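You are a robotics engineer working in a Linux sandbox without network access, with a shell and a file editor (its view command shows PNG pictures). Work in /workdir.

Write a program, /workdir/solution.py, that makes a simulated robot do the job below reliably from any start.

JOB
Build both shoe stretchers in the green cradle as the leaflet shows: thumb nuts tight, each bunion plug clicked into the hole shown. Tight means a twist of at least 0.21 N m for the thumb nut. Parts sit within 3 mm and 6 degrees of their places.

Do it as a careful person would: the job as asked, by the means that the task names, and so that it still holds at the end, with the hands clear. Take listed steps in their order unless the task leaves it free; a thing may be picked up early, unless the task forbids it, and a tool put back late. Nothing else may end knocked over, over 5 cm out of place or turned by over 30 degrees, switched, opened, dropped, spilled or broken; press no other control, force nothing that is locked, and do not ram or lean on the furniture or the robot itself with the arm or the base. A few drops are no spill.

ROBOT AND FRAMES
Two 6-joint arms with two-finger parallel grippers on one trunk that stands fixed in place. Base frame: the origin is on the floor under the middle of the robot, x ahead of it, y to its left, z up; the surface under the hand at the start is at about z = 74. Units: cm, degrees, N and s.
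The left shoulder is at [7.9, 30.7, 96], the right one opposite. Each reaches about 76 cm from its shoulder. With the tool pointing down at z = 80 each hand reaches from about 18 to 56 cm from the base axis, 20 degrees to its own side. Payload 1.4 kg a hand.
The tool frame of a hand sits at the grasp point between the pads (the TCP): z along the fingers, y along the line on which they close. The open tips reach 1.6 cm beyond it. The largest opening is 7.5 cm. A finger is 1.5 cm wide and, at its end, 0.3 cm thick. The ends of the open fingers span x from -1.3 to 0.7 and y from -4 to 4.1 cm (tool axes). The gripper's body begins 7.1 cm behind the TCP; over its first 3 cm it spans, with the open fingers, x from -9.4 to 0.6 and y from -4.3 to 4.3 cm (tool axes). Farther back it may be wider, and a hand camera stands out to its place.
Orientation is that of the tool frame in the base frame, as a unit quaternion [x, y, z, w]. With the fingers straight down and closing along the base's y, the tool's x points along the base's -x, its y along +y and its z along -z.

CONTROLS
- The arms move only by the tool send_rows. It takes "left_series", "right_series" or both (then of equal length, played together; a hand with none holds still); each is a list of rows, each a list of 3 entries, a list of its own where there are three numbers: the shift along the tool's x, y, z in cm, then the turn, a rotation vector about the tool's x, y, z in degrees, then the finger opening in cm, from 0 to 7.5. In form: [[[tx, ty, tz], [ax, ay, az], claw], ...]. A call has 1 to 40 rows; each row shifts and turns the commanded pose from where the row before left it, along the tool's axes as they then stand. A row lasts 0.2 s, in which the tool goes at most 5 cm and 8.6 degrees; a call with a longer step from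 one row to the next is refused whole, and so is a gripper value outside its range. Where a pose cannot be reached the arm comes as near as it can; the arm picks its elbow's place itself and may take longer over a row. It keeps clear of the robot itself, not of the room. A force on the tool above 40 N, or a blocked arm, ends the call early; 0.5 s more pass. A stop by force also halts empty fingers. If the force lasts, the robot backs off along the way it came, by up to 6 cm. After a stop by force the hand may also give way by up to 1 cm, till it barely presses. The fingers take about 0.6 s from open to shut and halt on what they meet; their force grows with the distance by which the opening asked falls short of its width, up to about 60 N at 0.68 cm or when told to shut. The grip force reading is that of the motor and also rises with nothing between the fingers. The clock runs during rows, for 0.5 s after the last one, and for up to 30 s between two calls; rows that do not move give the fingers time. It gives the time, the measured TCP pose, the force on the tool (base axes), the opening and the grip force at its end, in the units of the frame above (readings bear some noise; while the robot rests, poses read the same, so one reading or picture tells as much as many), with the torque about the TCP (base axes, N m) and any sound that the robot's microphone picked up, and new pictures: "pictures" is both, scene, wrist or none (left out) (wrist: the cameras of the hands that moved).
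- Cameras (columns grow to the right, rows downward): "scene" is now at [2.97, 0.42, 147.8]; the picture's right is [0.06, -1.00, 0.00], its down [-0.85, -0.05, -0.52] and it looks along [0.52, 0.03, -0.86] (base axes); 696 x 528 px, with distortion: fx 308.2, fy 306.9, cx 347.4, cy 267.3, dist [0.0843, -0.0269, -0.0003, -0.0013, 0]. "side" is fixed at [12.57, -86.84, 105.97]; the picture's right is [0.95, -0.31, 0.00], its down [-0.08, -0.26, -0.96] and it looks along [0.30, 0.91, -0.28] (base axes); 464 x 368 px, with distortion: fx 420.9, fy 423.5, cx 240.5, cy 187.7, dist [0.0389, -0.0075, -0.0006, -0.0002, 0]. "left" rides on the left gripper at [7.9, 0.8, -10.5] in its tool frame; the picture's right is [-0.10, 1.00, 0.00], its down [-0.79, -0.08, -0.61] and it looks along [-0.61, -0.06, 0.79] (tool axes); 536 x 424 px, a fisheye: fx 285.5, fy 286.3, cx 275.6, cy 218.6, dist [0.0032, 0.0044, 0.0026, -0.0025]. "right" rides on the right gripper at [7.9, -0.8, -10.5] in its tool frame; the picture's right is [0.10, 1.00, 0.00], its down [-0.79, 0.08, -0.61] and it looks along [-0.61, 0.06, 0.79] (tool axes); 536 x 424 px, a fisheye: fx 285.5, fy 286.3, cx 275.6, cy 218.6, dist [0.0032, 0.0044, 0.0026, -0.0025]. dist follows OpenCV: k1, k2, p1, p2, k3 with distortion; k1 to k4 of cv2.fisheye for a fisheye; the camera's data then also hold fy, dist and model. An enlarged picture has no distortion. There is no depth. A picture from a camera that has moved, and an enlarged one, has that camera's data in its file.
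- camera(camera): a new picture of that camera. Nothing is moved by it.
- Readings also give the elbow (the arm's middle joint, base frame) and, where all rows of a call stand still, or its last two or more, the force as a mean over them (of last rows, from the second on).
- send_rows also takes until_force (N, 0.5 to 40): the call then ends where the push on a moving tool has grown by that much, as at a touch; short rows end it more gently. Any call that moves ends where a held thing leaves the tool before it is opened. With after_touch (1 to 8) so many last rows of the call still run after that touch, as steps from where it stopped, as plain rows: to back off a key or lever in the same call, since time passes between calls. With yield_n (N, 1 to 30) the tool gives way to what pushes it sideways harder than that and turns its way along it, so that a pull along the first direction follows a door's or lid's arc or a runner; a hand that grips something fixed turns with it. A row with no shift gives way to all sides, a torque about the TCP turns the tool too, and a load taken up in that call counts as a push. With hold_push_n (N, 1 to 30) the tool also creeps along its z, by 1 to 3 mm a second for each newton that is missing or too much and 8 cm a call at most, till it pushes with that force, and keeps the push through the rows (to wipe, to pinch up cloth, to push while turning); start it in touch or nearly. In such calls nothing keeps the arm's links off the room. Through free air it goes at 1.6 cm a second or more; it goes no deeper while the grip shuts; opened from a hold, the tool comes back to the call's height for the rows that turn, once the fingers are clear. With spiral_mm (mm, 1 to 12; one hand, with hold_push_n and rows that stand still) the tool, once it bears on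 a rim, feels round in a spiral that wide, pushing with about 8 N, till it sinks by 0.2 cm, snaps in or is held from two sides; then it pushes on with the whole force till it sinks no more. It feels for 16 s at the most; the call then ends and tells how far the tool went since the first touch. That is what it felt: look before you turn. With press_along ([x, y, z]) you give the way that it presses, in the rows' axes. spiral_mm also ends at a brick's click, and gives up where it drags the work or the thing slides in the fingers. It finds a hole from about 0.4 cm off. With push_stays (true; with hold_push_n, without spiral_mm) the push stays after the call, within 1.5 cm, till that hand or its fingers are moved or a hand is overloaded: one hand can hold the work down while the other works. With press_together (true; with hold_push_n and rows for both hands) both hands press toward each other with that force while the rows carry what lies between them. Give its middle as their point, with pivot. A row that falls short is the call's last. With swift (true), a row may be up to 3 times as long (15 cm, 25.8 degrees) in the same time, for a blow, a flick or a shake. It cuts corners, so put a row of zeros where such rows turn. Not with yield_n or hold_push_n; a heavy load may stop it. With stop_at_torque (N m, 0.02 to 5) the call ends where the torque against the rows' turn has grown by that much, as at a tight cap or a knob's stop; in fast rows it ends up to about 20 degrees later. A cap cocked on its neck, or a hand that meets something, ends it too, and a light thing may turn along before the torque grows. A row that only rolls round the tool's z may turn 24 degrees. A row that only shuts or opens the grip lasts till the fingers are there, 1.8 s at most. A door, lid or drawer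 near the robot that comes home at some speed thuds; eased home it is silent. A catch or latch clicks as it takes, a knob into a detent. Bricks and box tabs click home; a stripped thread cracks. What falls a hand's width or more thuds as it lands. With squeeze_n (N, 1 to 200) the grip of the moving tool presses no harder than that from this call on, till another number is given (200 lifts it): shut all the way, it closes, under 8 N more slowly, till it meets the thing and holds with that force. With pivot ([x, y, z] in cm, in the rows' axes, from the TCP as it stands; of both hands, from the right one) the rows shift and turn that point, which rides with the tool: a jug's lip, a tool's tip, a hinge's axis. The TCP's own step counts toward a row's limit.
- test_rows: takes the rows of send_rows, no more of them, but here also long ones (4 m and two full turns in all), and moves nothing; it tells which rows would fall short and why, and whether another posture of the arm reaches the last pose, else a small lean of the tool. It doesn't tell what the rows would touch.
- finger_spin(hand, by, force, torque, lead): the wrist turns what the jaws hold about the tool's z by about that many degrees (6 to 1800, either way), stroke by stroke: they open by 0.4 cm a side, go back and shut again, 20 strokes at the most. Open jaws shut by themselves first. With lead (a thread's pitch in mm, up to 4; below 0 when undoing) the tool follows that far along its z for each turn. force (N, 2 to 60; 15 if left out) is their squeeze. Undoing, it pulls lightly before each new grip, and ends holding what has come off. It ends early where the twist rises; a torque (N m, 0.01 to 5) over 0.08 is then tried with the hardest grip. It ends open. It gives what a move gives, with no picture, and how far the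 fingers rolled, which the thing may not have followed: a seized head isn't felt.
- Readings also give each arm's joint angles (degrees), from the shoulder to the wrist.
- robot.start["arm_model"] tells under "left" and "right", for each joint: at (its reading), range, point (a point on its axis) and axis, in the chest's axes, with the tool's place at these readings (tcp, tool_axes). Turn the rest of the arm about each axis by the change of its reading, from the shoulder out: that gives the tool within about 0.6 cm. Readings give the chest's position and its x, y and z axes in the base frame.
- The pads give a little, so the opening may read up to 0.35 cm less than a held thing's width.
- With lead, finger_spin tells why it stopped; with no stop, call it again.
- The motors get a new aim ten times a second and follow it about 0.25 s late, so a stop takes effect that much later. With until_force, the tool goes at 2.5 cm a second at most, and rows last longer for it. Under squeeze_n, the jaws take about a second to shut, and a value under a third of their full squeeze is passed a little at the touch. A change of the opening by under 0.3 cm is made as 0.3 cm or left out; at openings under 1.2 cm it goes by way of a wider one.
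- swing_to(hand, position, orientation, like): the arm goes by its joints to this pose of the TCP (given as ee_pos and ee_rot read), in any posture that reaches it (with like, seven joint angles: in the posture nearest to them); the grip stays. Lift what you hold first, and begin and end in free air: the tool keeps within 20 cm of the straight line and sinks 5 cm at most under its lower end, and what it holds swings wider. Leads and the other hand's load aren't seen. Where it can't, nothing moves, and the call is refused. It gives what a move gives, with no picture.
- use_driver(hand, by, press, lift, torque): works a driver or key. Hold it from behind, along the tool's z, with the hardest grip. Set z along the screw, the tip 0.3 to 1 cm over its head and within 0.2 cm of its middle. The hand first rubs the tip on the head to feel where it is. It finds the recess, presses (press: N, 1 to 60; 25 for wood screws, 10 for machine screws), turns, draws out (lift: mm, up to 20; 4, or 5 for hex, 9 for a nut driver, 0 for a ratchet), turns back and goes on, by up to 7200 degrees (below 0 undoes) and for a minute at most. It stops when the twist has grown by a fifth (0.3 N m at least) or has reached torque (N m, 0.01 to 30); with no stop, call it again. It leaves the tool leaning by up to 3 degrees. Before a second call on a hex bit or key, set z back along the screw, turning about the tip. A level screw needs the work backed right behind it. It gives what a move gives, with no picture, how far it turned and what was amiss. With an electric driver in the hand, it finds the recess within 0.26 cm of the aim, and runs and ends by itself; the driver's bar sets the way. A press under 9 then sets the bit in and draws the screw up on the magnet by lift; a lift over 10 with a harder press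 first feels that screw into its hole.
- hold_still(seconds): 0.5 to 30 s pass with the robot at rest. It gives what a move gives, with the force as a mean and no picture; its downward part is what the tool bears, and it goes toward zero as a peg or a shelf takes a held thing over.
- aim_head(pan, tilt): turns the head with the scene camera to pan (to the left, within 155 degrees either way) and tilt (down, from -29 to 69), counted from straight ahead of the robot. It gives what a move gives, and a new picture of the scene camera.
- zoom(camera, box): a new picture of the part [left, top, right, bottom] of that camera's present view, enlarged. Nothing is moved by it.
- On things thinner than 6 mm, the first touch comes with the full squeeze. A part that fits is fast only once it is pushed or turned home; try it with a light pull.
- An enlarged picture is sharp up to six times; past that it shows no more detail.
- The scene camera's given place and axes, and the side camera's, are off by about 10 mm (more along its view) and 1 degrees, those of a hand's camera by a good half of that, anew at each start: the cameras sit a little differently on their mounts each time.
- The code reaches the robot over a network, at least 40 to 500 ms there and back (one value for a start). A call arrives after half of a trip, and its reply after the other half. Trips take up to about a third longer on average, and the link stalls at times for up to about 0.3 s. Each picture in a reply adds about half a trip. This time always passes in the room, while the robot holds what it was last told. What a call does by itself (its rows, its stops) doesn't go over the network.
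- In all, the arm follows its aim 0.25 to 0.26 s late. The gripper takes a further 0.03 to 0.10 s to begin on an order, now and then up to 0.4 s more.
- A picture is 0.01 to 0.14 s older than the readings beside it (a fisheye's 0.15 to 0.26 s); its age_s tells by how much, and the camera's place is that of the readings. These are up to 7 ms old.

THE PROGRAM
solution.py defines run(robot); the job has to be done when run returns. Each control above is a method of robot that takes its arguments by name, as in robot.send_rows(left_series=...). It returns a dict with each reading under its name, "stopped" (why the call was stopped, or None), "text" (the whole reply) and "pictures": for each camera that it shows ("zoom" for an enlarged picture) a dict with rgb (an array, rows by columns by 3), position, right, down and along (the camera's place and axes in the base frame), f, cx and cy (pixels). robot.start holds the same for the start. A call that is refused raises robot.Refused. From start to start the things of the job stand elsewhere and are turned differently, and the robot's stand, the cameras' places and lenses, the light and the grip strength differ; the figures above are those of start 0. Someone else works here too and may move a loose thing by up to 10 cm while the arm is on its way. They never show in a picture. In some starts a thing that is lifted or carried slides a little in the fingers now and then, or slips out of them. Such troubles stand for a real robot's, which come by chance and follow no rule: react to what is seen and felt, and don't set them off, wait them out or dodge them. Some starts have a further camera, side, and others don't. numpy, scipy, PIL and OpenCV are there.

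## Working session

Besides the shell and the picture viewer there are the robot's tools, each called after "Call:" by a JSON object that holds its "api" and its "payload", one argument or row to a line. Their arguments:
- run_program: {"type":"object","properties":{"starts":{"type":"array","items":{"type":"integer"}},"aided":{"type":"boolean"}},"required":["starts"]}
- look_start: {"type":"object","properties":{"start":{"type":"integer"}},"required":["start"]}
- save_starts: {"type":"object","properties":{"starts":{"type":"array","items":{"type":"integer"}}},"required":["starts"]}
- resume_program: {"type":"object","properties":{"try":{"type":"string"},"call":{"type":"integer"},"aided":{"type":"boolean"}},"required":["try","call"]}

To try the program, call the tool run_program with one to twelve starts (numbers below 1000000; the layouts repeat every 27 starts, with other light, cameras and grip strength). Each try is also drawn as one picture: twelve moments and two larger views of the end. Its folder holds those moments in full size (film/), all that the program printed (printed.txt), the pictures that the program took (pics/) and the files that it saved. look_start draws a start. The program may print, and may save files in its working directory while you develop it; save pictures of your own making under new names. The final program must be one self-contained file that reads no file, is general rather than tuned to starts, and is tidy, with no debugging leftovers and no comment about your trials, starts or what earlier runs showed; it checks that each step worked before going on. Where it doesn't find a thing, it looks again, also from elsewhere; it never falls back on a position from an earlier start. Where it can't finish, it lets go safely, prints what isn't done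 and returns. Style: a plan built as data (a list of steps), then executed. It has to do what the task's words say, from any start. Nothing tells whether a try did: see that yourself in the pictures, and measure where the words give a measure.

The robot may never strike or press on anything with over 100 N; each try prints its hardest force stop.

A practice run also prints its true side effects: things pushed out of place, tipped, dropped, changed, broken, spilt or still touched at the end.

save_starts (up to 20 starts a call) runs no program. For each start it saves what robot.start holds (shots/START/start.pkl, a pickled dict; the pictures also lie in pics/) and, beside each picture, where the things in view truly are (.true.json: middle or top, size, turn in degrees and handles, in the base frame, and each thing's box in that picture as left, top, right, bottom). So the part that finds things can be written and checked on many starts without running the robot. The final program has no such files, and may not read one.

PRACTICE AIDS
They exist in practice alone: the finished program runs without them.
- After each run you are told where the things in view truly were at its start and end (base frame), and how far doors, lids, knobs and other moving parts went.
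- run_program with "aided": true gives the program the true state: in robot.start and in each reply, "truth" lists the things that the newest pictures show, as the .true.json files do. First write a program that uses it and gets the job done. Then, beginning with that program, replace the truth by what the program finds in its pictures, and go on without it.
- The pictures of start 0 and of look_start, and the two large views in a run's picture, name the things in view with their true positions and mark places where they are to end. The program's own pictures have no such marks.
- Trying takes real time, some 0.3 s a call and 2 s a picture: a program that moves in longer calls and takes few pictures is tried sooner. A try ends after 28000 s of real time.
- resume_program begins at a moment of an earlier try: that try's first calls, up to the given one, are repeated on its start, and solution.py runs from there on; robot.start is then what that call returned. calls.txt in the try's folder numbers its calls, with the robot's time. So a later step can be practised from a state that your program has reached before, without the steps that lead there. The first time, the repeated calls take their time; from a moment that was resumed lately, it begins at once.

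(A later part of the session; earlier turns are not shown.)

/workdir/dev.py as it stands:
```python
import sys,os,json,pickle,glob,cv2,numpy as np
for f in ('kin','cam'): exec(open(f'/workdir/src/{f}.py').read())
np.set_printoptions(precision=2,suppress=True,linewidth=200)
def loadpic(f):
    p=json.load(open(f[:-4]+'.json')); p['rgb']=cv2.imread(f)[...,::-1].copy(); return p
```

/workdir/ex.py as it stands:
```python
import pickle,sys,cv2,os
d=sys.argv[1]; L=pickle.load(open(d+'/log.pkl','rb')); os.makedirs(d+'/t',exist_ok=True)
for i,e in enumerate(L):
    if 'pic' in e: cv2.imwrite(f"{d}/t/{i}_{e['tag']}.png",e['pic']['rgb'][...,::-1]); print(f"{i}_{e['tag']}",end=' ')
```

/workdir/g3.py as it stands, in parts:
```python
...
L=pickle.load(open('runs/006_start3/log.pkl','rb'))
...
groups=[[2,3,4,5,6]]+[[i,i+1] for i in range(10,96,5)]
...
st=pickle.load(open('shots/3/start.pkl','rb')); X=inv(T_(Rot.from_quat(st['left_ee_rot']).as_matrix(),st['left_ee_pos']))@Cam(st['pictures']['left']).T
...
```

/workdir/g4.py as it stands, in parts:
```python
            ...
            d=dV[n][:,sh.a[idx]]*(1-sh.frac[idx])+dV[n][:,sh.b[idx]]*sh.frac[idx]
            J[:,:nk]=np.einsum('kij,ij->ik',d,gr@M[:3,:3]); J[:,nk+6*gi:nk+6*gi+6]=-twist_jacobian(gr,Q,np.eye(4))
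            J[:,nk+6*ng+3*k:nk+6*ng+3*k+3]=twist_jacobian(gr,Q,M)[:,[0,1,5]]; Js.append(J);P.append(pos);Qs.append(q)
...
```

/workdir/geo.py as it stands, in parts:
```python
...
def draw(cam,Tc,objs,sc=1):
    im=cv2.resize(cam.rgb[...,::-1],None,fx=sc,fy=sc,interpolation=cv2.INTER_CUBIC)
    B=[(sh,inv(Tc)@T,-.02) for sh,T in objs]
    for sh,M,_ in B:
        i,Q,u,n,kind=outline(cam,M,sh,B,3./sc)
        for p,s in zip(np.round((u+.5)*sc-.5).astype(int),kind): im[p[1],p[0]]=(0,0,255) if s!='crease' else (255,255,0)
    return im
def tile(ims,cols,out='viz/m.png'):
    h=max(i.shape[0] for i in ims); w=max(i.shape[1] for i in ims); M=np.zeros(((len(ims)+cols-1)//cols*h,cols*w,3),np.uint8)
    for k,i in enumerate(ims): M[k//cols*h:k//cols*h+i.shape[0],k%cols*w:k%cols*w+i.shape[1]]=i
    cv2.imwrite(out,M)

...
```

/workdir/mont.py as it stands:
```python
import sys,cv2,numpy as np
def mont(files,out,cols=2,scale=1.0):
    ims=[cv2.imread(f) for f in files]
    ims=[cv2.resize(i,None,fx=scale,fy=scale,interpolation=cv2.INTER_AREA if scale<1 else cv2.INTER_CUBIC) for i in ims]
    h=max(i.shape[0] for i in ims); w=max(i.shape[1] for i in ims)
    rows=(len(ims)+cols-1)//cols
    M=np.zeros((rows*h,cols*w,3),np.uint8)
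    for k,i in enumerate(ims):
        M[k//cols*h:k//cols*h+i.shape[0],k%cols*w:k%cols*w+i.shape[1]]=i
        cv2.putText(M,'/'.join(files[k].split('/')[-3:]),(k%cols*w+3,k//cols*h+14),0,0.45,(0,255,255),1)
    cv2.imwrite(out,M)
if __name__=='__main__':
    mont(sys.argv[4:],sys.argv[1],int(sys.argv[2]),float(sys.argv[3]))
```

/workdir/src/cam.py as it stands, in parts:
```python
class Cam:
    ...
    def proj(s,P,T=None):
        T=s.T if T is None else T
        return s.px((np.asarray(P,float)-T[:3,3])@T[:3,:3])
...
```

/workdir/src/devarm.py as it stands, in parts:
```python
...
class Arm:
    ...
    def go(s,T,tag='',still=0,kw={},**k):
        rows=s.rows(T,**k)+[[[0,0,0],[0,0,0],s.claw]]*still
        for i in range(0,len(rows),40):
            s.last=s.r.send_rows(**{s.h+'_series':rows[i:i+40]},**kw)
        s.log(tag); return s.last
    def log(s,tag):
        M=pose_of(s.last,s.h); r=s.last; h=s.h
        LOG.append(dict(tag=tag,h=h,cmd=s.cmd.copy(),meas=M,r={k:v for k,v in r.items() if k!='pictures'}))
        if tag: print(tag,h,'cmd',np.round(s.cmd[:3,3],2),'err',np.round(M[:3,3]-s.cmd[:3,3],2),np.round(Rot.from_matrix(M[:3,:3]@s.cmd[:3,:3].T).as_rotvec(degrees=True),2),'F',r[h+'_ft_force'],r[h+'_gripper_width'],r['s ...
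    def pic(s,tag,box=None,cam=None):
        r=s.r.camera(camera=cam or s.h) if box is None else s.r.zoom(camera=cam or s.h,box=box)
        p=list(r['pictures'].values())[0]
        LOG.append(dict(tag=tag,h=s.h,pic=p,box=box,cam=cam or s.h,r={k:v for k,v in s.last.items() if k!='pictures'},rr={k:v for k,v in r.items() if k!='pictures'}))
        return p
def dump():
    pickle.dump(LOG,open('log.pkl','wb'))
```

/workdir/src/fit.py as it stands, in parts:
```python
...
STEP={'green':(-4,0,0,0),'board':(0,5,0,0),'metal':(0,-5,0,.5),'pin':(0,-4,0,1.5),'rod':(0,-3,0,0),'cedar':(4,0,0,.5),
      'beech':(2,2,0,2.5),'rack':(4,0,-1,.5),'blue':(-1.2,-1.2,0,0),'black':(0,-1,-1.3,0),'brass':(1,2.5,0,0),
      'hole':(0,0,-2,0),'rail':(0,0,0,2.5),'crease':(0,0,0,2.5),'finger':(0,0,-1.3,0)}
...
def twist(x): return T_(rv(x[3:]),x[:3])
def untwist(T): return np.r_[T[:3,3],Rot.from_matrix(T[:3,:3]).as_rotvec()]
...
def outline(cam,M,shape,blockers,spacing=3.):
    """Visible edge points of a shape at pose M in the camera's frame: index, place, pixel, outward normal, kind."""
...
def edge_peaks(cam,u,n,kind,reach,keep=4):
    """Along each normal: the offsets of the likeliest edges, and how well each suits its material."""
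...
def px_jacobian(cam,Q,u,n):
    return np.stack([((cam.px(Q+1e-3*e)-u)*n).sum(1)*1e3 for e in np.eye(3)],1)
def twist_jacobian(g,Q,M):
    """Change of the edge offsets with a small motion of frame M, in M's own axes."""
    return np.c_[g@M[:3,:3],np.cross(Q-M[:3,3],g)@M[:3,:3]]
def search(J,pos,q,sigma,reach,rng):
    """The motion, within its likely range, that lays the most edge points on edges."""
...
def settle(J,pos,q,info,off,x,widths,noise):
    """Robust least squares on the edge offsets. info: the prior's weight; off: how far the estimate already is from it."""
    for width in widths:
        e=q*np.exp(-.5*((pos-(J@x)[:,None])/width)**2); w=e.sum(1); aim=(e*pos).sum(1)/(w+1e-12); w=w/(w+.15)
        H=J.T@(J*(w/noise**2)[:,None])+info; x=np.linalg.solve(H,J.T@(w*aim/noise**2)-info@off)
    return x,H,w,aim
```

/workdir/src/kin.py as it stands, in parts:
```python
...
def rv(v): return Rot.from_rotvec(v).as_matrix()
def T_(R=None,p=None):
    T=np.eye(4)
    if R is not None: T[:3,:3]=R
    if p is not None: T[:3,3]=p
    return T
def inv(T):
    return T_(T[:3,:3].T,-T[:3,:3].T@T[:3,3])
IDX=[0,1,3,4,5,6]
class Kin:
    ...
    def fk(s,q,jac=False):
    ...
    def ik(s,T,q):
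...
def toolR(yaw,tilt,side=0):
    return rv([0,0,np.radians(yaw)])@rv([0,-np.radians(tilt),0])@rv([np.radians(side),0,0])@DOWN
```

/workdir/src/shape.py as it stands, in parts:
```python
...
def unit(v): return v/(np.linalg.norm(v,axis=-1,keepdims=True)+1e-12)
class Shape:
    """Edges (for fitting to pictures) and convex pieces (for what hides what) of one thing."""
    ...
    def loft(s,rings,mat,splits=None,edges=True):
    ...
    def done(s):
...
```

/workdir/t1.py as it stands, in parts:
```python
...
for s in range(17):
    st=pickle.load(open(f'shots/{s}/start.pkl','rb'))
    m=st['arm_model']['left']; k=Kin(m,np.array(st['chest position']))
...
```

View /workdir/viz/m.png

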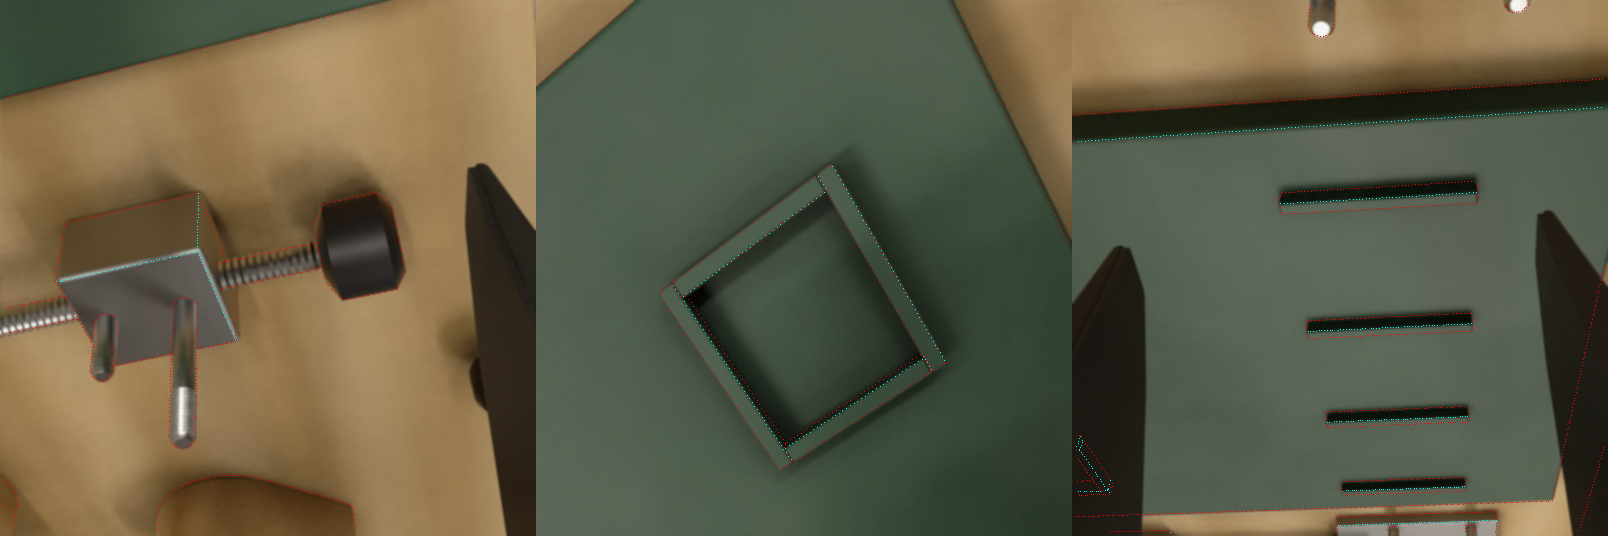

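```bash
cd /workdir; cat > a1.py <<'EOF'
from g3 import *
from scipy.optimize import least_squares
Ts=pickle.load(open('Ts.pkl','rb'))[1:]; K=Kin(st['arm_model']['left'],np.array(st['chest position']))
D=[]
for g,T in zip(groups[1:],Ts):
    r=L[g[0]]['r']; q=np.radians(np.array(r['left_joint angles'])[IDX]); M=T_(Rot.from_quat(r['left_ee_rot']).as_matrix(),r['left_ee_pos'])
    T=T.copy(); T[:3,3]+=O; C=Cam(L[g[0]]['pic']).T
    e=untwist(inv(K.fk(q))@M); Tt=T@inv(X)
    print(np.degrees(q).round(0),'fk-read',e[:3],'true-read',Tt[:3,3]-M[:3,3],np.degrees(untwist(Tt@inv(M))[3:]))
    D.append((K.ik(C@inv(X),q)[0],T,q))
def grav(q):
    F,J,P=K.fk(q,True); A=J[3:].T; pts=[(P[1]+P[2])/2,(P[2]+P[3])/2,P[4],F[:3,3]-9*F[:3,2]-4*F[:3,0]]; ms=[1.4,1.,.45,.9]; first=[1,2,3,5]
    return np.array([sum(m*A[j]@np.cross(p-P[j],[0,0,-.0981]) for p,m,f in zip(pts,ms,first) if j<=f) for j in range(6)])
for mode in (0,1,2):
    def res(x,pr=1):
        r=[]
        for q,T,_ in D:
            tau=grav(q); F=K.fk(q+x[:6]+(x[12:18]*tau if mode else 0)+(x[18:24]*np.tanh(tau/.05) if mode>1 else 0))
            e=untwist(inv(F@X@twist(x[6:12])@inv(X))@T@inv(X)); r.append(np.r_[e[:3]/.05,e[3:]/.002])
        return np.r_[np.concatenate(r),x[:6]/.05,x[6:9]/.5,x[9:12]/.01,x[12:]/.02]
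    s=least_squares(res,np.zeros(24)); r=s.fun[:6*len(D)].reshape(-1,6)*np.r_[[.05]*3,[np.degrees(.002)]*3]
    print(mode,'rms',np.sqrt((r**2).mean(0)),'off',np.degrees(s.x[:6]),'mount',s.x[6:9],np.degrees(s.x[9:12]),'sag',np.degrees(s.x[12:18]),'play',np.degrees(s.x[18:]))
print(r)
EOF
python3 a1.py | tail -n +5
```

```text
[-12.  44.  66.  65.  89. -13.] fk-read [ 0.03 -0.03  0.04] true-read [-0.43  0.53  0.08] [-3.69  1.68  0.62]
[ -22.   44.   72.   65.   80. -102.] fk-read [-0.01  0.01 -0.01] true-read [ 0.59 -0.03 -0.11] [-3.04  1.01  0.87]
[-5. 33. 91. 52. 99. 74.] fk-read [-0.04 -0.03 -0.05] true-read [-0.66 -0.35  0.15] [-3.24  1.65  0.7 ]
[-30. -10. 147.  16.  76. -27.] fk-read [ 0.01  0.01 -0.01] true-read [-0.07 -0.14 -0.36] [-3.69  0.52 -0.7 ]
[ 2. 43. 69. 62. 90.  2.] fk-read [-0.01 -0.01  0.04] true-read [-0.52  0.72  0.18] [-2.65  2.65  0.46]
[13. 36. 85. 59. 99. 93.] fk-read [-0.   -0.02 -0.  ] true-read [-0.52  0.02  0.11] [-2.16  2.79  1.04]
[ 4. 33. 95. 66. 89.  4.] fk-read [ 0.03 -0.   -0.  ] true-read [-0.13  0.53  0.62] [-2.43  1.35  1.5 ]
[ 20.   3. 132.  46.  99. 100.] fk-read [ 0.02 -0.03 -0.01] true-read [-0.76 -0.16 -0.05] [-1.53  1.82  0.77]
[-11.   3. 132.  44.  80. -91.] fk-read [-0.01 -0.02  0.02] true-read [ 0.58  0.02 -0.23] [-2.84  1.14  0.63]
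[-16.  43.  77.  73.  94. -16.] fk-read [-0.01  0.02  0.02] true-read [-0.01  0.2   0.33] [-3.64  0.93  1.24]
[ -6.  -2. 135.  38. 103.  63.] fk-read [-0.02 -0.01  0.01] true-read [-0.65 -0.51 -0.07] [-3.33  1.18  0.18]
[-18.   9. 130.  50.  93. -17.] fk-read [ 0.03  0.02 -0.02] true-read [0.23 0.01 0.4 ] [-3.37  1.59  1.11]
[  2. -17. 148.  48. 100.  92.] fk-read [0.01 0.   0.  ] true-read [-0.46 -0.66  0.05] [-2.5   1.43  0.59]
[-44.   6. 128.  36.  88. -14.] fk-read [-0.   -0.02  0.  ] true-read [-0.01 -0.57 -0.13] [-4.44 -0.62  0.23]
[30. 37. 86. 66. 90.  1.] fk-read [ 0.02  0.01 -0.04] true-read [0.07 1.22 0.2 ] [-0.92  2.25  1.35]
[ 15.   7. 126.  43.  81. -75.] fk-read [0.   0.   0.01] true-read [ 0.56  0.58 -0.01] [-0.97  2.68  0.53]
[ 20.  39.  72.  60.  88. -10.] fk-read [-0.03  0.02 -0.01] true-read [-0.1   1.34 -0.03] [-1.59  3.24  0.41]
[ 10.  36.  84.  57.  81. -80.] fk-read [-0.01  0.05 -0.04] true-read [ 0.51  0.65 -0.05] [-1.57  2.91  0.62]
0 rms [0.25 0.33 0.22 0.47 0.42 0.14] off [-1.06  1.06 -1.95  2.72 -2.45 -0.44] mount [ 0.53 -0.26 -0.06] [ 0.25 -0.23 -0.35] sag [0. 0. 0. 0. 0. 0.] play [0. 0. 0. 0. 0. 0.]
1 rms [0.22 0.32 0.16 0.51 0.38 0.13] off [-1.08  1.79 -3.68  2.64 -2.46 -0.46] mount [ 0.53 -0.28 -0.06] [ 0.32 -0.25 -0.36] sag [ 0.   -0.09  0.37  0.45 -1.05 -0.02] play [0. 0. 0. 0. 0. 0.]
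2 rms [0.22 0.32 0.16 0.5  0.39 0.13] off [-1.08  1.51 -3.25  2.75 -2.45 -0.46] mount [ 0.53 -0.3  -0.02] [ 0.23 -0.24 -0.35] sag [ 0.   -0.09  0.38  0.68 -2.96 -0.02] play [ 0.    0.24 -0.52 -0.09  0.27 -0.46]
[[-0.22 -0.03 -0.03  0.45  0.23 -0.14]
 [-0.38  0.33  0.05  0.1  -0.35 -0.09]
 [ 0.16 -0.15 -0.15 -0.43  0.31 -0.02]
 [-0.05 -0.32  0.2   0.12 -0.75  0.05]
 [-0.1   0.05 -0.12 -0.1   0.52  0.03]
 [-0.15 -0.22 -0.11 -0.97 -0.09 -0.24]
 [ 0.04  0.11 -0.25 -0.38 -0.43 -0.04]
 [-0.19  0.26  0.21  0.24 -0.55  0.02]
 [ 0.02  0.02  0.24 -0.59 -0.35  0.21]
 [-0.3  -0.22 -0.14  0.39  0.08  0.29]
 [ 0.24 -0.08  0.08  0.56  0.14  0.08]
 [-0.17 -0.23 -0.2   0.07  0.54  0.08]
 [ 0.03 -0.18  0.24  0.45 -0.25  0.08]
 [ 0.03 -0.79  0.15  0.95  0.01 -0.07]
 [ 0.16  0.65  0.1  -0.94 -0.26 -0.27]
 [ 0.5   0.08 -0.15 -0.09  0.65  0.09]
 [ 0.08  0.49 -0.02 -0.14  0.29  0.  ]
 [ 0.29  0.22 -0.09  0.33  0.28 -0.04]]
```

```bash
cd /workdir; cat > exp3.py <<'EOF'
def run(robot):
    A={h:Arm(robot,h) for h in ('left','right')}; rng=np.random.default_rng(1)
    sc=Cam(robot.start['pictures']['scene'])
    A['right'].go(T_(toolR(0,0),[25,-50,97])); A['left'].go(T_(toolR(0,0),[25,55,100]))
    for h,s in (('left',1),('right',-1)):
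        a=A[h]; n=0
        def ok(T):
            q=np.radians(np.array(a.last[h+'_joint angles'])[IDX]); T0=a.cmd
            for t in np.linspace(.1,1,10):
                U=T_(T0[:3,:3]@rv(t*Rot.from_matrix(T0[:3,:3].T@T[:3,:3]).as_rotvec()),T0[:3,3]*(1-t)+t*T[:3,3])
                q,e=a.k.ik(U,q)
                if e>.01 or (np.minimum(q-a.k.lim[:,0],a.k.lim[:,1]-q)<.08).any() or q[2]<.35: return False
            return True
        while n<32:
            p=[rng.uniform(30,62),4.5+s*rng.uniform(-8,38),rng.uniform(86,91)]
            T=T_(toolR(np.degrees(np.arctan2(p[1]-30*s,p[0]-6))+rng.uniform(-1,1)*(90 if n%2 else 30),rng.uniform(-25,45)),p)
            if not ok(T): continue
            a.go(T); a.pic('v'); n+=1
        T=T_(toolR(0,20),[48,4.5+14*s,87]); U=T.copy(); U[2,3]=90
        print(ok(U)); a.go(U); a.go(T); a.pic('loc')
        for ax in range(3):
            for sg in (1,-1):
                U=T.copy(); U[ax,3]+=1.5*sg; a.go(U); a.go(T); a.pic('loc')
        a.go(T_(toolR(0,0),[40,4.5+s*12,92]))
        for c in (7.5,4,2,0):
            a.go(a.cmd,claw=c,still=3); a.pic('tips',[176,120,376,320])
        if h=='left':
            for P,zd,sp in [([34,3,108],[.2,-1,0],0),([34,3,108],[.2,-1,0],90),([34,3,108],[.2,-1,0],45)]:
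                e=unit(sc.T[:3,3]-P); z=unit(np.array(zd)-e*(e@zd)); y=e; Rm=np.c_[np.cross(y,z),y,z]@rv([0,0,np.radians(sp)])
                for Rr in (Rm,Rm@rv([0,0,np.pi])):
                    if ok(T_(Rr,P)):
                        a.go(T_(Rr,P),claw=2,still=3); u=sc.proj(np.array(P)-3*Rr[:,2]); a.pic('side',[u[0]-58,u[1]-44,u[0]+58,u[1]+44],cam='scene'); print('side',sp); break
            a.go(T_(toolR(0,0),[35,20,98]))
        a.go(T_(toolR(0,0),[25,55*s,100]),claw=7.5)
    dump()
EOF
cat src/kin.py src/cam.py src/shape.py src/devarm.py exp3.py > solution.py
```

```text
(no output)
```

Call:
{"api": "run_program", "payload": {
  "starts": [0]
}}

```text
start 0: the program ran to its end; ended at 274 s after 199 calls; force stops 0; side effects: none; picture: runs/007_start0/film.png
truly, at the start (base frame, cm): stretcher spindle middle [50.0, 23.0, 78.1], turned 0.0 degrees; left beech toe half middle [58.1, 38.9, 76.7], turned 0.0 degrees; right beech toe half middle [58.1, 31.2, 76.7], turned 0.0 degrees; beech heel block middle [37.1, 31.6, 76.3], turned 113.0 degrees; stretcher spindle middle [50.0, -14.0, 78.1], turned 0.0 degrees; left cedar toe half middle [58.1, -22.1, 76.7], turned 0.0 degrees; right cedar toe half middle [58.1, -29.8, 76.7], turned 0.0 degrees; cedar heel block middle [44.9, -28.2, 76.3], turned 180.0 degrees; thumb nut middle [57.6, 47.8, 75.8], turned -92.0 degrees; thumb nut middle [31.5, -32.1, 75.0], turned -165.0 degrees; small bunion plug middle [70.6, 27.5, 75.1], turned -8.0 degrees; small bunion plug middle [37.9, 46.9, 75.7], turned -17.0 degrees; small bunion plug middle [46.7, -40.8, 74.8], turned -131.0 degrees; small bunion plug middle [35.6, -41.0, 74.8], turned -109.0 degrees; large bunion plug middle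 [41.3, 41.4, 76.0], turned -60.0 degrees; large bunion plug middle [37.2, -34.3, 76.0], turned 93.0 degrees
truly, at the end (base frame, cm): stretcher spindle middle [50.0, 23.0, 78.1], turned 0.0 degrees; left beech toe half middle [58.1, 38.9, 76.7], turned 0.0 degrees; right beech toe half middle [58.1, 31.2, 76.7], turned 0.0 degrees; beech heel block middle [37.1, 31.6, 76.3], turned 113.0 degrees; stretcher spindle middle [50.0, -14.0, 78.1], turned 0.0 degrees; left cedar toe half middle [58.1, -22.1, 76.7], turned 0.0 degrees; right cedar toe half middle [58.1, -29.8, 76.7], turned 0.0 degrees; cedar heel block middle [44.9, -28.2, 76.3], turned 180.0 degrees; thumb nut middle [57.6, 47.8, 75.8], turned -92.0 degrees; thumb nut middle [31.5, -32.1, 75.0], turned -165.0 degrees; small bunion plug middle [70.6, 27.5, 75.1], turned -8.0 degrees; small bunion plug middle [37.9, 46.9, 75.7], turned -17.0 degrees; small bunion plug middle [46.7, -40.8, 74.8], turned -131.0 degrees; small bunion plug middle [35.6, -41.0, 74.8], turned -109.0 degrees; large bunion plug middle [41.3, 41.4, 76.0], turned -60.0 degrees; large bunion plug middle [37.2, -34.3, 76.0], turned 93.0 degrees
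True
side 0
side 90
side 45
True
```

```bash
cd /workdir; d=$(ls -d runs/* | tail -1); python3 ex.py $d | tr ' ' '\n' | grep 'side\|tips' | tr '\n' ' '; python3 mont.py viz/m.png 3 1 $d/t/*side* $(ls $d/t/*tips* | head -4)
```

```text
89_tips 91_tips 93_tips 95_tips 97_side 99_side 101_side 191_tips 193_tips 195_tips 197_tips 
```

```bash
cd /workdir; d=runs/007_start0; python3 mont.py viz/m.png 3 0.9 $d/t/{97,99,101}_side.png $d/t/{89,93,95}_tips.png
```

```text
(no output)
```

View /workdir/viz/m.png

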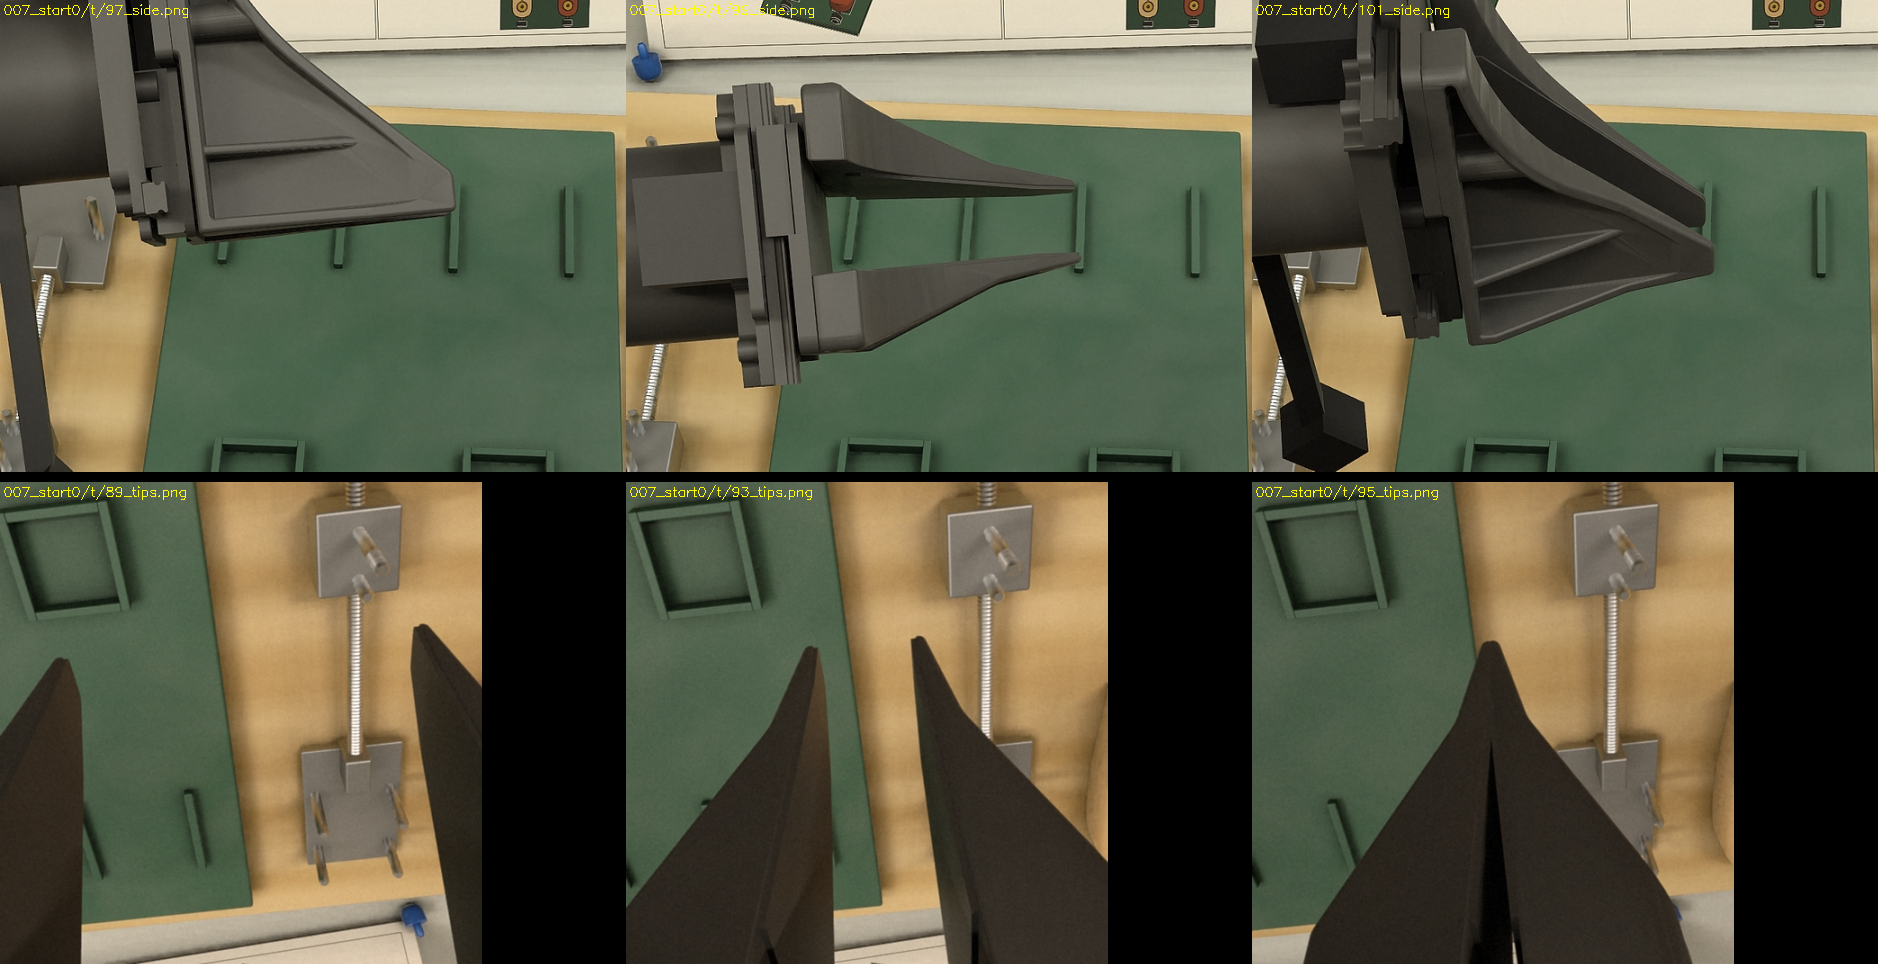

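```bash
cd /workdir; cat > g5.py <<'EOF'
from geo import *
def finger(g,m):
    s=Shape(.05); rings=[]
    for z,xf,xn,yi,yo in [(1.6,g['xf0']+.12,g['xn']-.1,.03,g['t0']-.06),(1.5,g['xf0'],g['xn'],0,g['t0']),(g['z1'],g['xf0']-(1.5-g['z1'])*g['sl'],g['xn'],0,g['t1']),(g['z2'],g['xf0']-(1.5-g['z2'])*g['sl'],g['xn'],g['i2'],g['t2']),(-6.5,-8.,g['xn'],g['i2']+.1,g['t2']+.15)]:
        rings.append([(xf,m*yi,z),(xn,m*yi,z),(xn,m*yo,z),(xf,m*yo,z)])
    return s.loft(rings,'finger',splits=[2])
F=dict(xf0=-.55,xn=.6,t0=.25,t1=.75,t2=2.3,z1=-.9,z2=-4.8,sl=.82,i2=.3)
views=[]  # cam, pose index, opening
poses=[]; sig=[]
def Xof(st,h): return inv(T_(Rot.from_quat(st[h+'_ee_rot']).as_matrix(),st[h+'_ee_pos']))@Cam(st['pictures'][h]).T
L=pickle.load(open('runs/007_start0/log.pkl','rb')); gi={}
for s in range(17):
    st=pickle.load(open(f'shots/{s}/start.pkl','rb'))
    for h in ('left','right'):
        gi[s,h]=len(poses); poses.append(inv(Xof(st,h))); sig.append([.4]*3+[.012]*3); views.append((Cam(st['pictures'][h]),gi[s,h],st[h+'_gripper_width']))
        if s<2: print(h,Xof(st,h)[:3].round(4).tolist())
for e in L:
    if e['tag']=='tips': views.append((Cam(e['pic']),gi[0,e['h']],e['r'][e['h']+'_gripper_width']))
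    if e['tag']=='side':
        r=e['r']; c=Cam(e['pic']); views.append((c,len(poses),r['left_gripper_width'])); poses.append(inv(c.T)@T_(Rot.from_quat(r['left_ee_rot']).as_matrix(),r['left_ee_pos'])); sig.append([.8]*3+[.04]*3)
P0=list(poses); sig=np.array(sig); keys=list(F); nk=len(keys); F0=dict(F); rng=np.random.default_rng(0)
def coll(v,S,reach):
    cam,pi,w=v; B=[(S[m],poses[pi]@T_(None,[0,m*w/2,0]),-.02) for m in (1,-1)]; out=[]
    for m,(sh,M,_) in zip((1,-1),B):
        idx,Q,u,n,kind=outline(cam,M,sh,B,3.); k=(kind=='finger')&(sh.P[idx,2]>-4.8); idx,Q,u,n,kind=idx[k],Q[k],u[k],n[k],kind[k]
        if cam.c[0]!=0 and len(idx):
            if pi>=34: kind=np.array(['grey']*len(idx))
            pos,q=edge_peaks(cam,u,n,kind,reach); gr=px_jacobian(cam,Q,u,n); out.append((m,idx,M,gr,twist_jacobian(gr,Q,poses[pi]),pos,q))
    return out
STEP['grey']=(3,-3,-1,0)
S={m:finger(F,m).done() for m in (1,-1)}
for pi in range(len(poses)):
  for reach in (60,20) if pi>=34 else (25,8):
    v=[v for v in views if v[1]==pi][0]; o=coll(v,S,reach); J,pos,q=[np.vstack([e[k] for e in o]) for k in (4,5,6)]
    sg=sig[pi]*(1 if reach in(60,25) else .4)
    x=search(J,pos,q,sg,reach,rng); x=settle(J,pos,q,np.diag(sig[pi]**-2.),untwist(inv(P0[pi])@poses[pi]),x,[4,3,2],3.)[0]; poses[pi]=poses[pi]@twist(x)
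for reach,wd in [(14,6),(10,4),(8,3),(6,2),(5,1.5),(4,1.2),(4,1.),(4,1.)]:
    S={m:finger(F,m).done() for m in (1,-1)}; dV={m:np.array([(finger({**F,k:F[k]+1e-3},m).V-S[m].V)*1e3 for k in keys]) for m in S}; Js=[];P=[];Qs=[]
    for v in views:
        for m,idx,M,gr,Jt,pos,q in coll(v,S,reach):
            sh=S[m]; J=np.zeros((len(idx),nk+6*len(poses))); d=dV[m][:,sh.a[idx]]*(1-sh.frac[idx])+dV[m][:,sh.b[idx]]*sh.frac[idx]
            J[:,:nk]=np.einsum('kij,ij->ik',d,gr@M[:3,:3]); J[:,nk+6*v[1]:nk+6*v[1]+6]=Jt; Js.append(J);P.append(pos);Qs.append(q)
    off=np.r_[[F[k]-F0[k] for k in keys],np.concatenate([untwist(inv(a)@b) for a,b in zip(P0,poses)])]
    x,H,w,aim=settle(np.vstack(Js),np.vstack(P),np.vstack(Qs),np.diag(np.r_[[.3]*nk,sig.ravel()]**-2.),off,np.zeros(len(off)),[wd]*4,2.)
    for j,k in enumerate(keys): F[k]+=x[j]
    poses=[T@twist(x[nk+6*i:nk+6*i+6]) for i,T in enumerate(poses)]
    print(round(w.mean(),3),round(float(np.sqrt((w*(aim-np.vstack(Js)@x)**2).sum()/w.sum())),3),end='; ')
print({k:round(float(v),3) for k,v in F.items()}); E=np.array([untwist(inv(a)@b) for a,b in zip(P0,poses)])*np.r_[1,1,1,[57.3]*3]
print(E[:34:2].mean(0),E[1:34:2].mean(0),E[:34].std(0)); print(E[:2],E[6:7],E[34:])
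tile([draw(v[0],np.eye(4),[(S[m],poses[v[1]]@T_(None,[0,m*v[2]/2,0])) for m in S]) for v in [views[k] for k in (34,37,6,38,39,40)]],3)
pickle.dump((P0,poses),open('mounts.pkl','wb'))
EOF
python3 g5.py
```

```text
left [[-0.0982, -0.7875, -0.6084, 7.9015], [0.9952, -0.077, -0.061, 0.8298], [0.0012, -0.6114, 0.7913, -10.4765]]
right [[0.0972, -0.7869, -0.6094, 7.7984], [0.9953, 0.0778, 0.0582, -0.6015], [0.0017, -0.6122, 0.7907, -10.5008]]
left [[-0.0986, -0.7883, -0.6074, 7.8687], [0.9951, -0.0771, -0.0616, 0.8002], [0.0017, -0.6105, 0.792, -10.5085]]
right [[0.0989, -0.7881, -0.6076, 7.725], [0.9951, 0.0789, 0.0596, -0.781], [0.001, -0.6105, 0.792, -10.511]]
0.792 1.539; 0.774 1.268; 0.763 1.147; 0.743 1.006; 0.717 0.86; 0.698 0.652; 0.693 0.531; 0.694 0.523; {'xf0': -0.346, 'xn': 0.719, 't0': 0.285, 't1': 0.722, 't2': 2.266, 'z1': -1.069, 'z2': -4.802, 'sl': 0.837, 'i2': 0.25}
[-0.1  -0.23  0.1  -0.15  0.14 -0.1 ] [ 0.09 -0.09 -0.25  0.25  0.16  0.23] [0.53 0.3  0.52 0.35 0.24 0.27]
[[ 0.22  0.1  -0.17  0.48  0.38 -0.28]
 [ 0.15  0.4  -0.69  0.44 -0.47 -0.13]] [[-0.49 -0.6   0.06 -0.26  0.05 -0.17]] [[-0.44  0.12  0.1  -1.53  2.59  4.89]
 [ 1.85 -0.15 -0.24  1.31  4.57 -2.78]
 [ 1.27  1.16 -0.29  2.02 -1.47 -3.22]]
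```

View /workdir/viz/m.png

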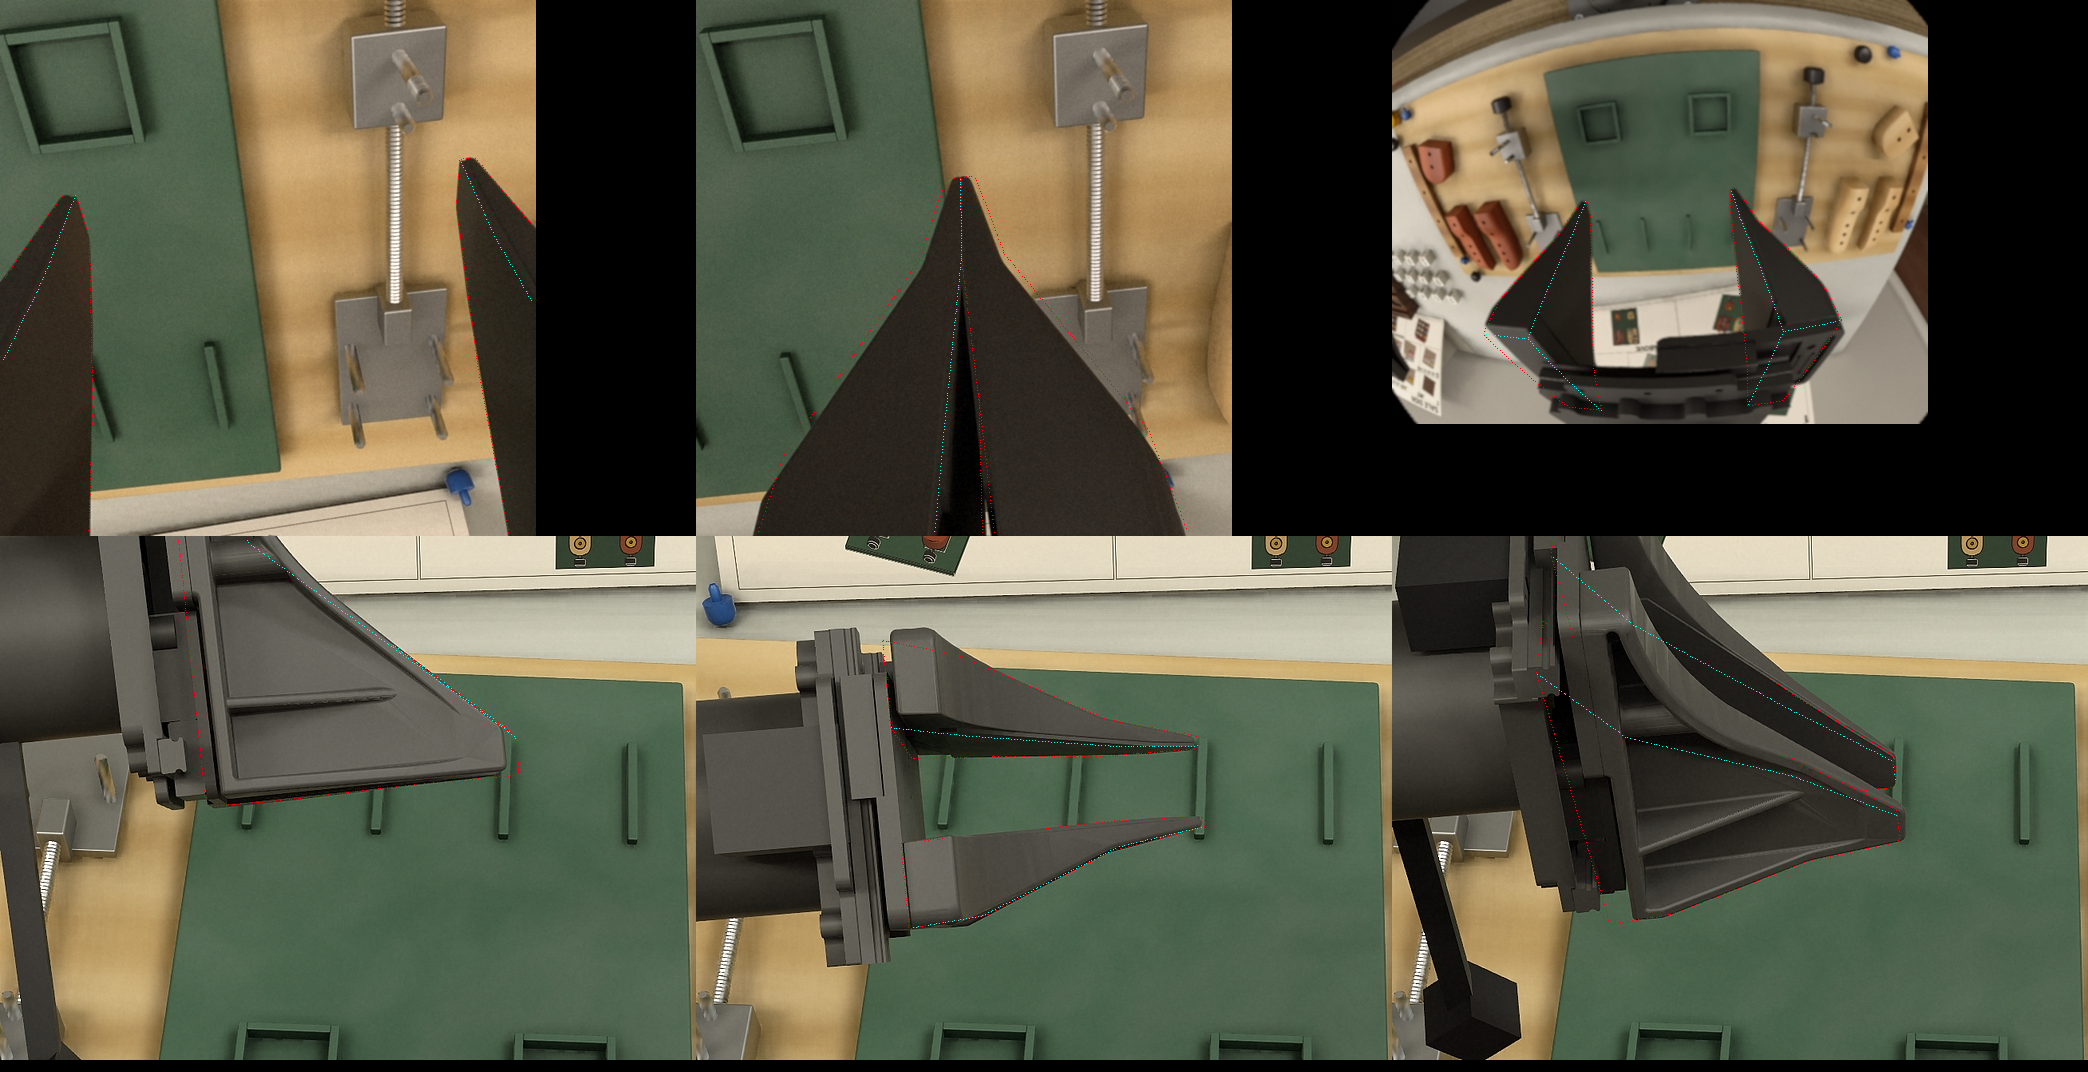

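```bash
cd /workdir; sed -i "s/    if e\['tag'\]=='tips': views/    if e['tag']=='tips' and e['r'][e['h']+'_gripper_width']>1: views/; s/for k in (34,37,6,38,39,40)/for k in (34,35,36,40,41,42)/" g5.py; python3 g5.py | tail -7; python3 - <<'EOF'
from dev import *
L=pickle.load(open('runs/007_start0/log.pkl','rb'))
for h in('left','right'):
    X=np.array([(inv(T_(Rot.from_quat(e['r'][h+'_ee_rot']).as_matrix(),e['r'][h+'_ee_pos']))@Cam(e['pic']).T)[:3,3] for e in L if e['h']==h and e['tag']=='v']); print(X.mean(0),X.std(0))
print([e['r'][e['h']+'_gripper_width'] for e in L if e['tag']=='tips'])
EOF
```

```text
right [[0.0989, -0.7881, -0.6076, 7.725], [0.9951, 0.0789, 0.0596, -0.781], [0.001, -0.6105, 0.792, -10.511]]
0.803 1.166; 0.79 0.936; 0.783 0.832; 0.805 0.666; 0.796 0.592; 0.785 0.547; 0.771 0.511; 0.768 0.514; {'xf0': -0.34, 'xn': 0.705, 't0': 0.288, 't1': 0.726, 't2': 2.28, 'z1': -1.051, 'z2': -4.797, 'sl': 0.849, 'i2': 0.301}
[-0.1  -0.23  0.1  -0.14  0.21  0.01] [ 0.1  -0.09 -0.25  0.22  0.2   0.11] [0.53 0.3  0.52 0.34 0.23 0.2 ]
[[ 0.22  0.1  -0.17  0.46  0.6  -0.28]
 [ 0.16  0.4  -0.69  0.46 -0.27 -0.13]] [[-0.49 -0.6   0.06 -0.24  0.07 -0.04]] [[-0.43  0.14  0.07 -3.38  2.97  5.25]
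 [ 1.39 -0.15 -0.37  0.97  5.5  -3.2 ]
 [ 1.04  1.06 -0.16 -0.68  5.95  6.38]]
[  7.92   0.8  -10.47] [0.04 0.03 0.04]
[  7.81  -0.66 -10.48] [0.08 0.1  0.05]
[7.5, 4.0, 2.0, 0.0, 7.5, 4.0, 2.0, 0.0]
```

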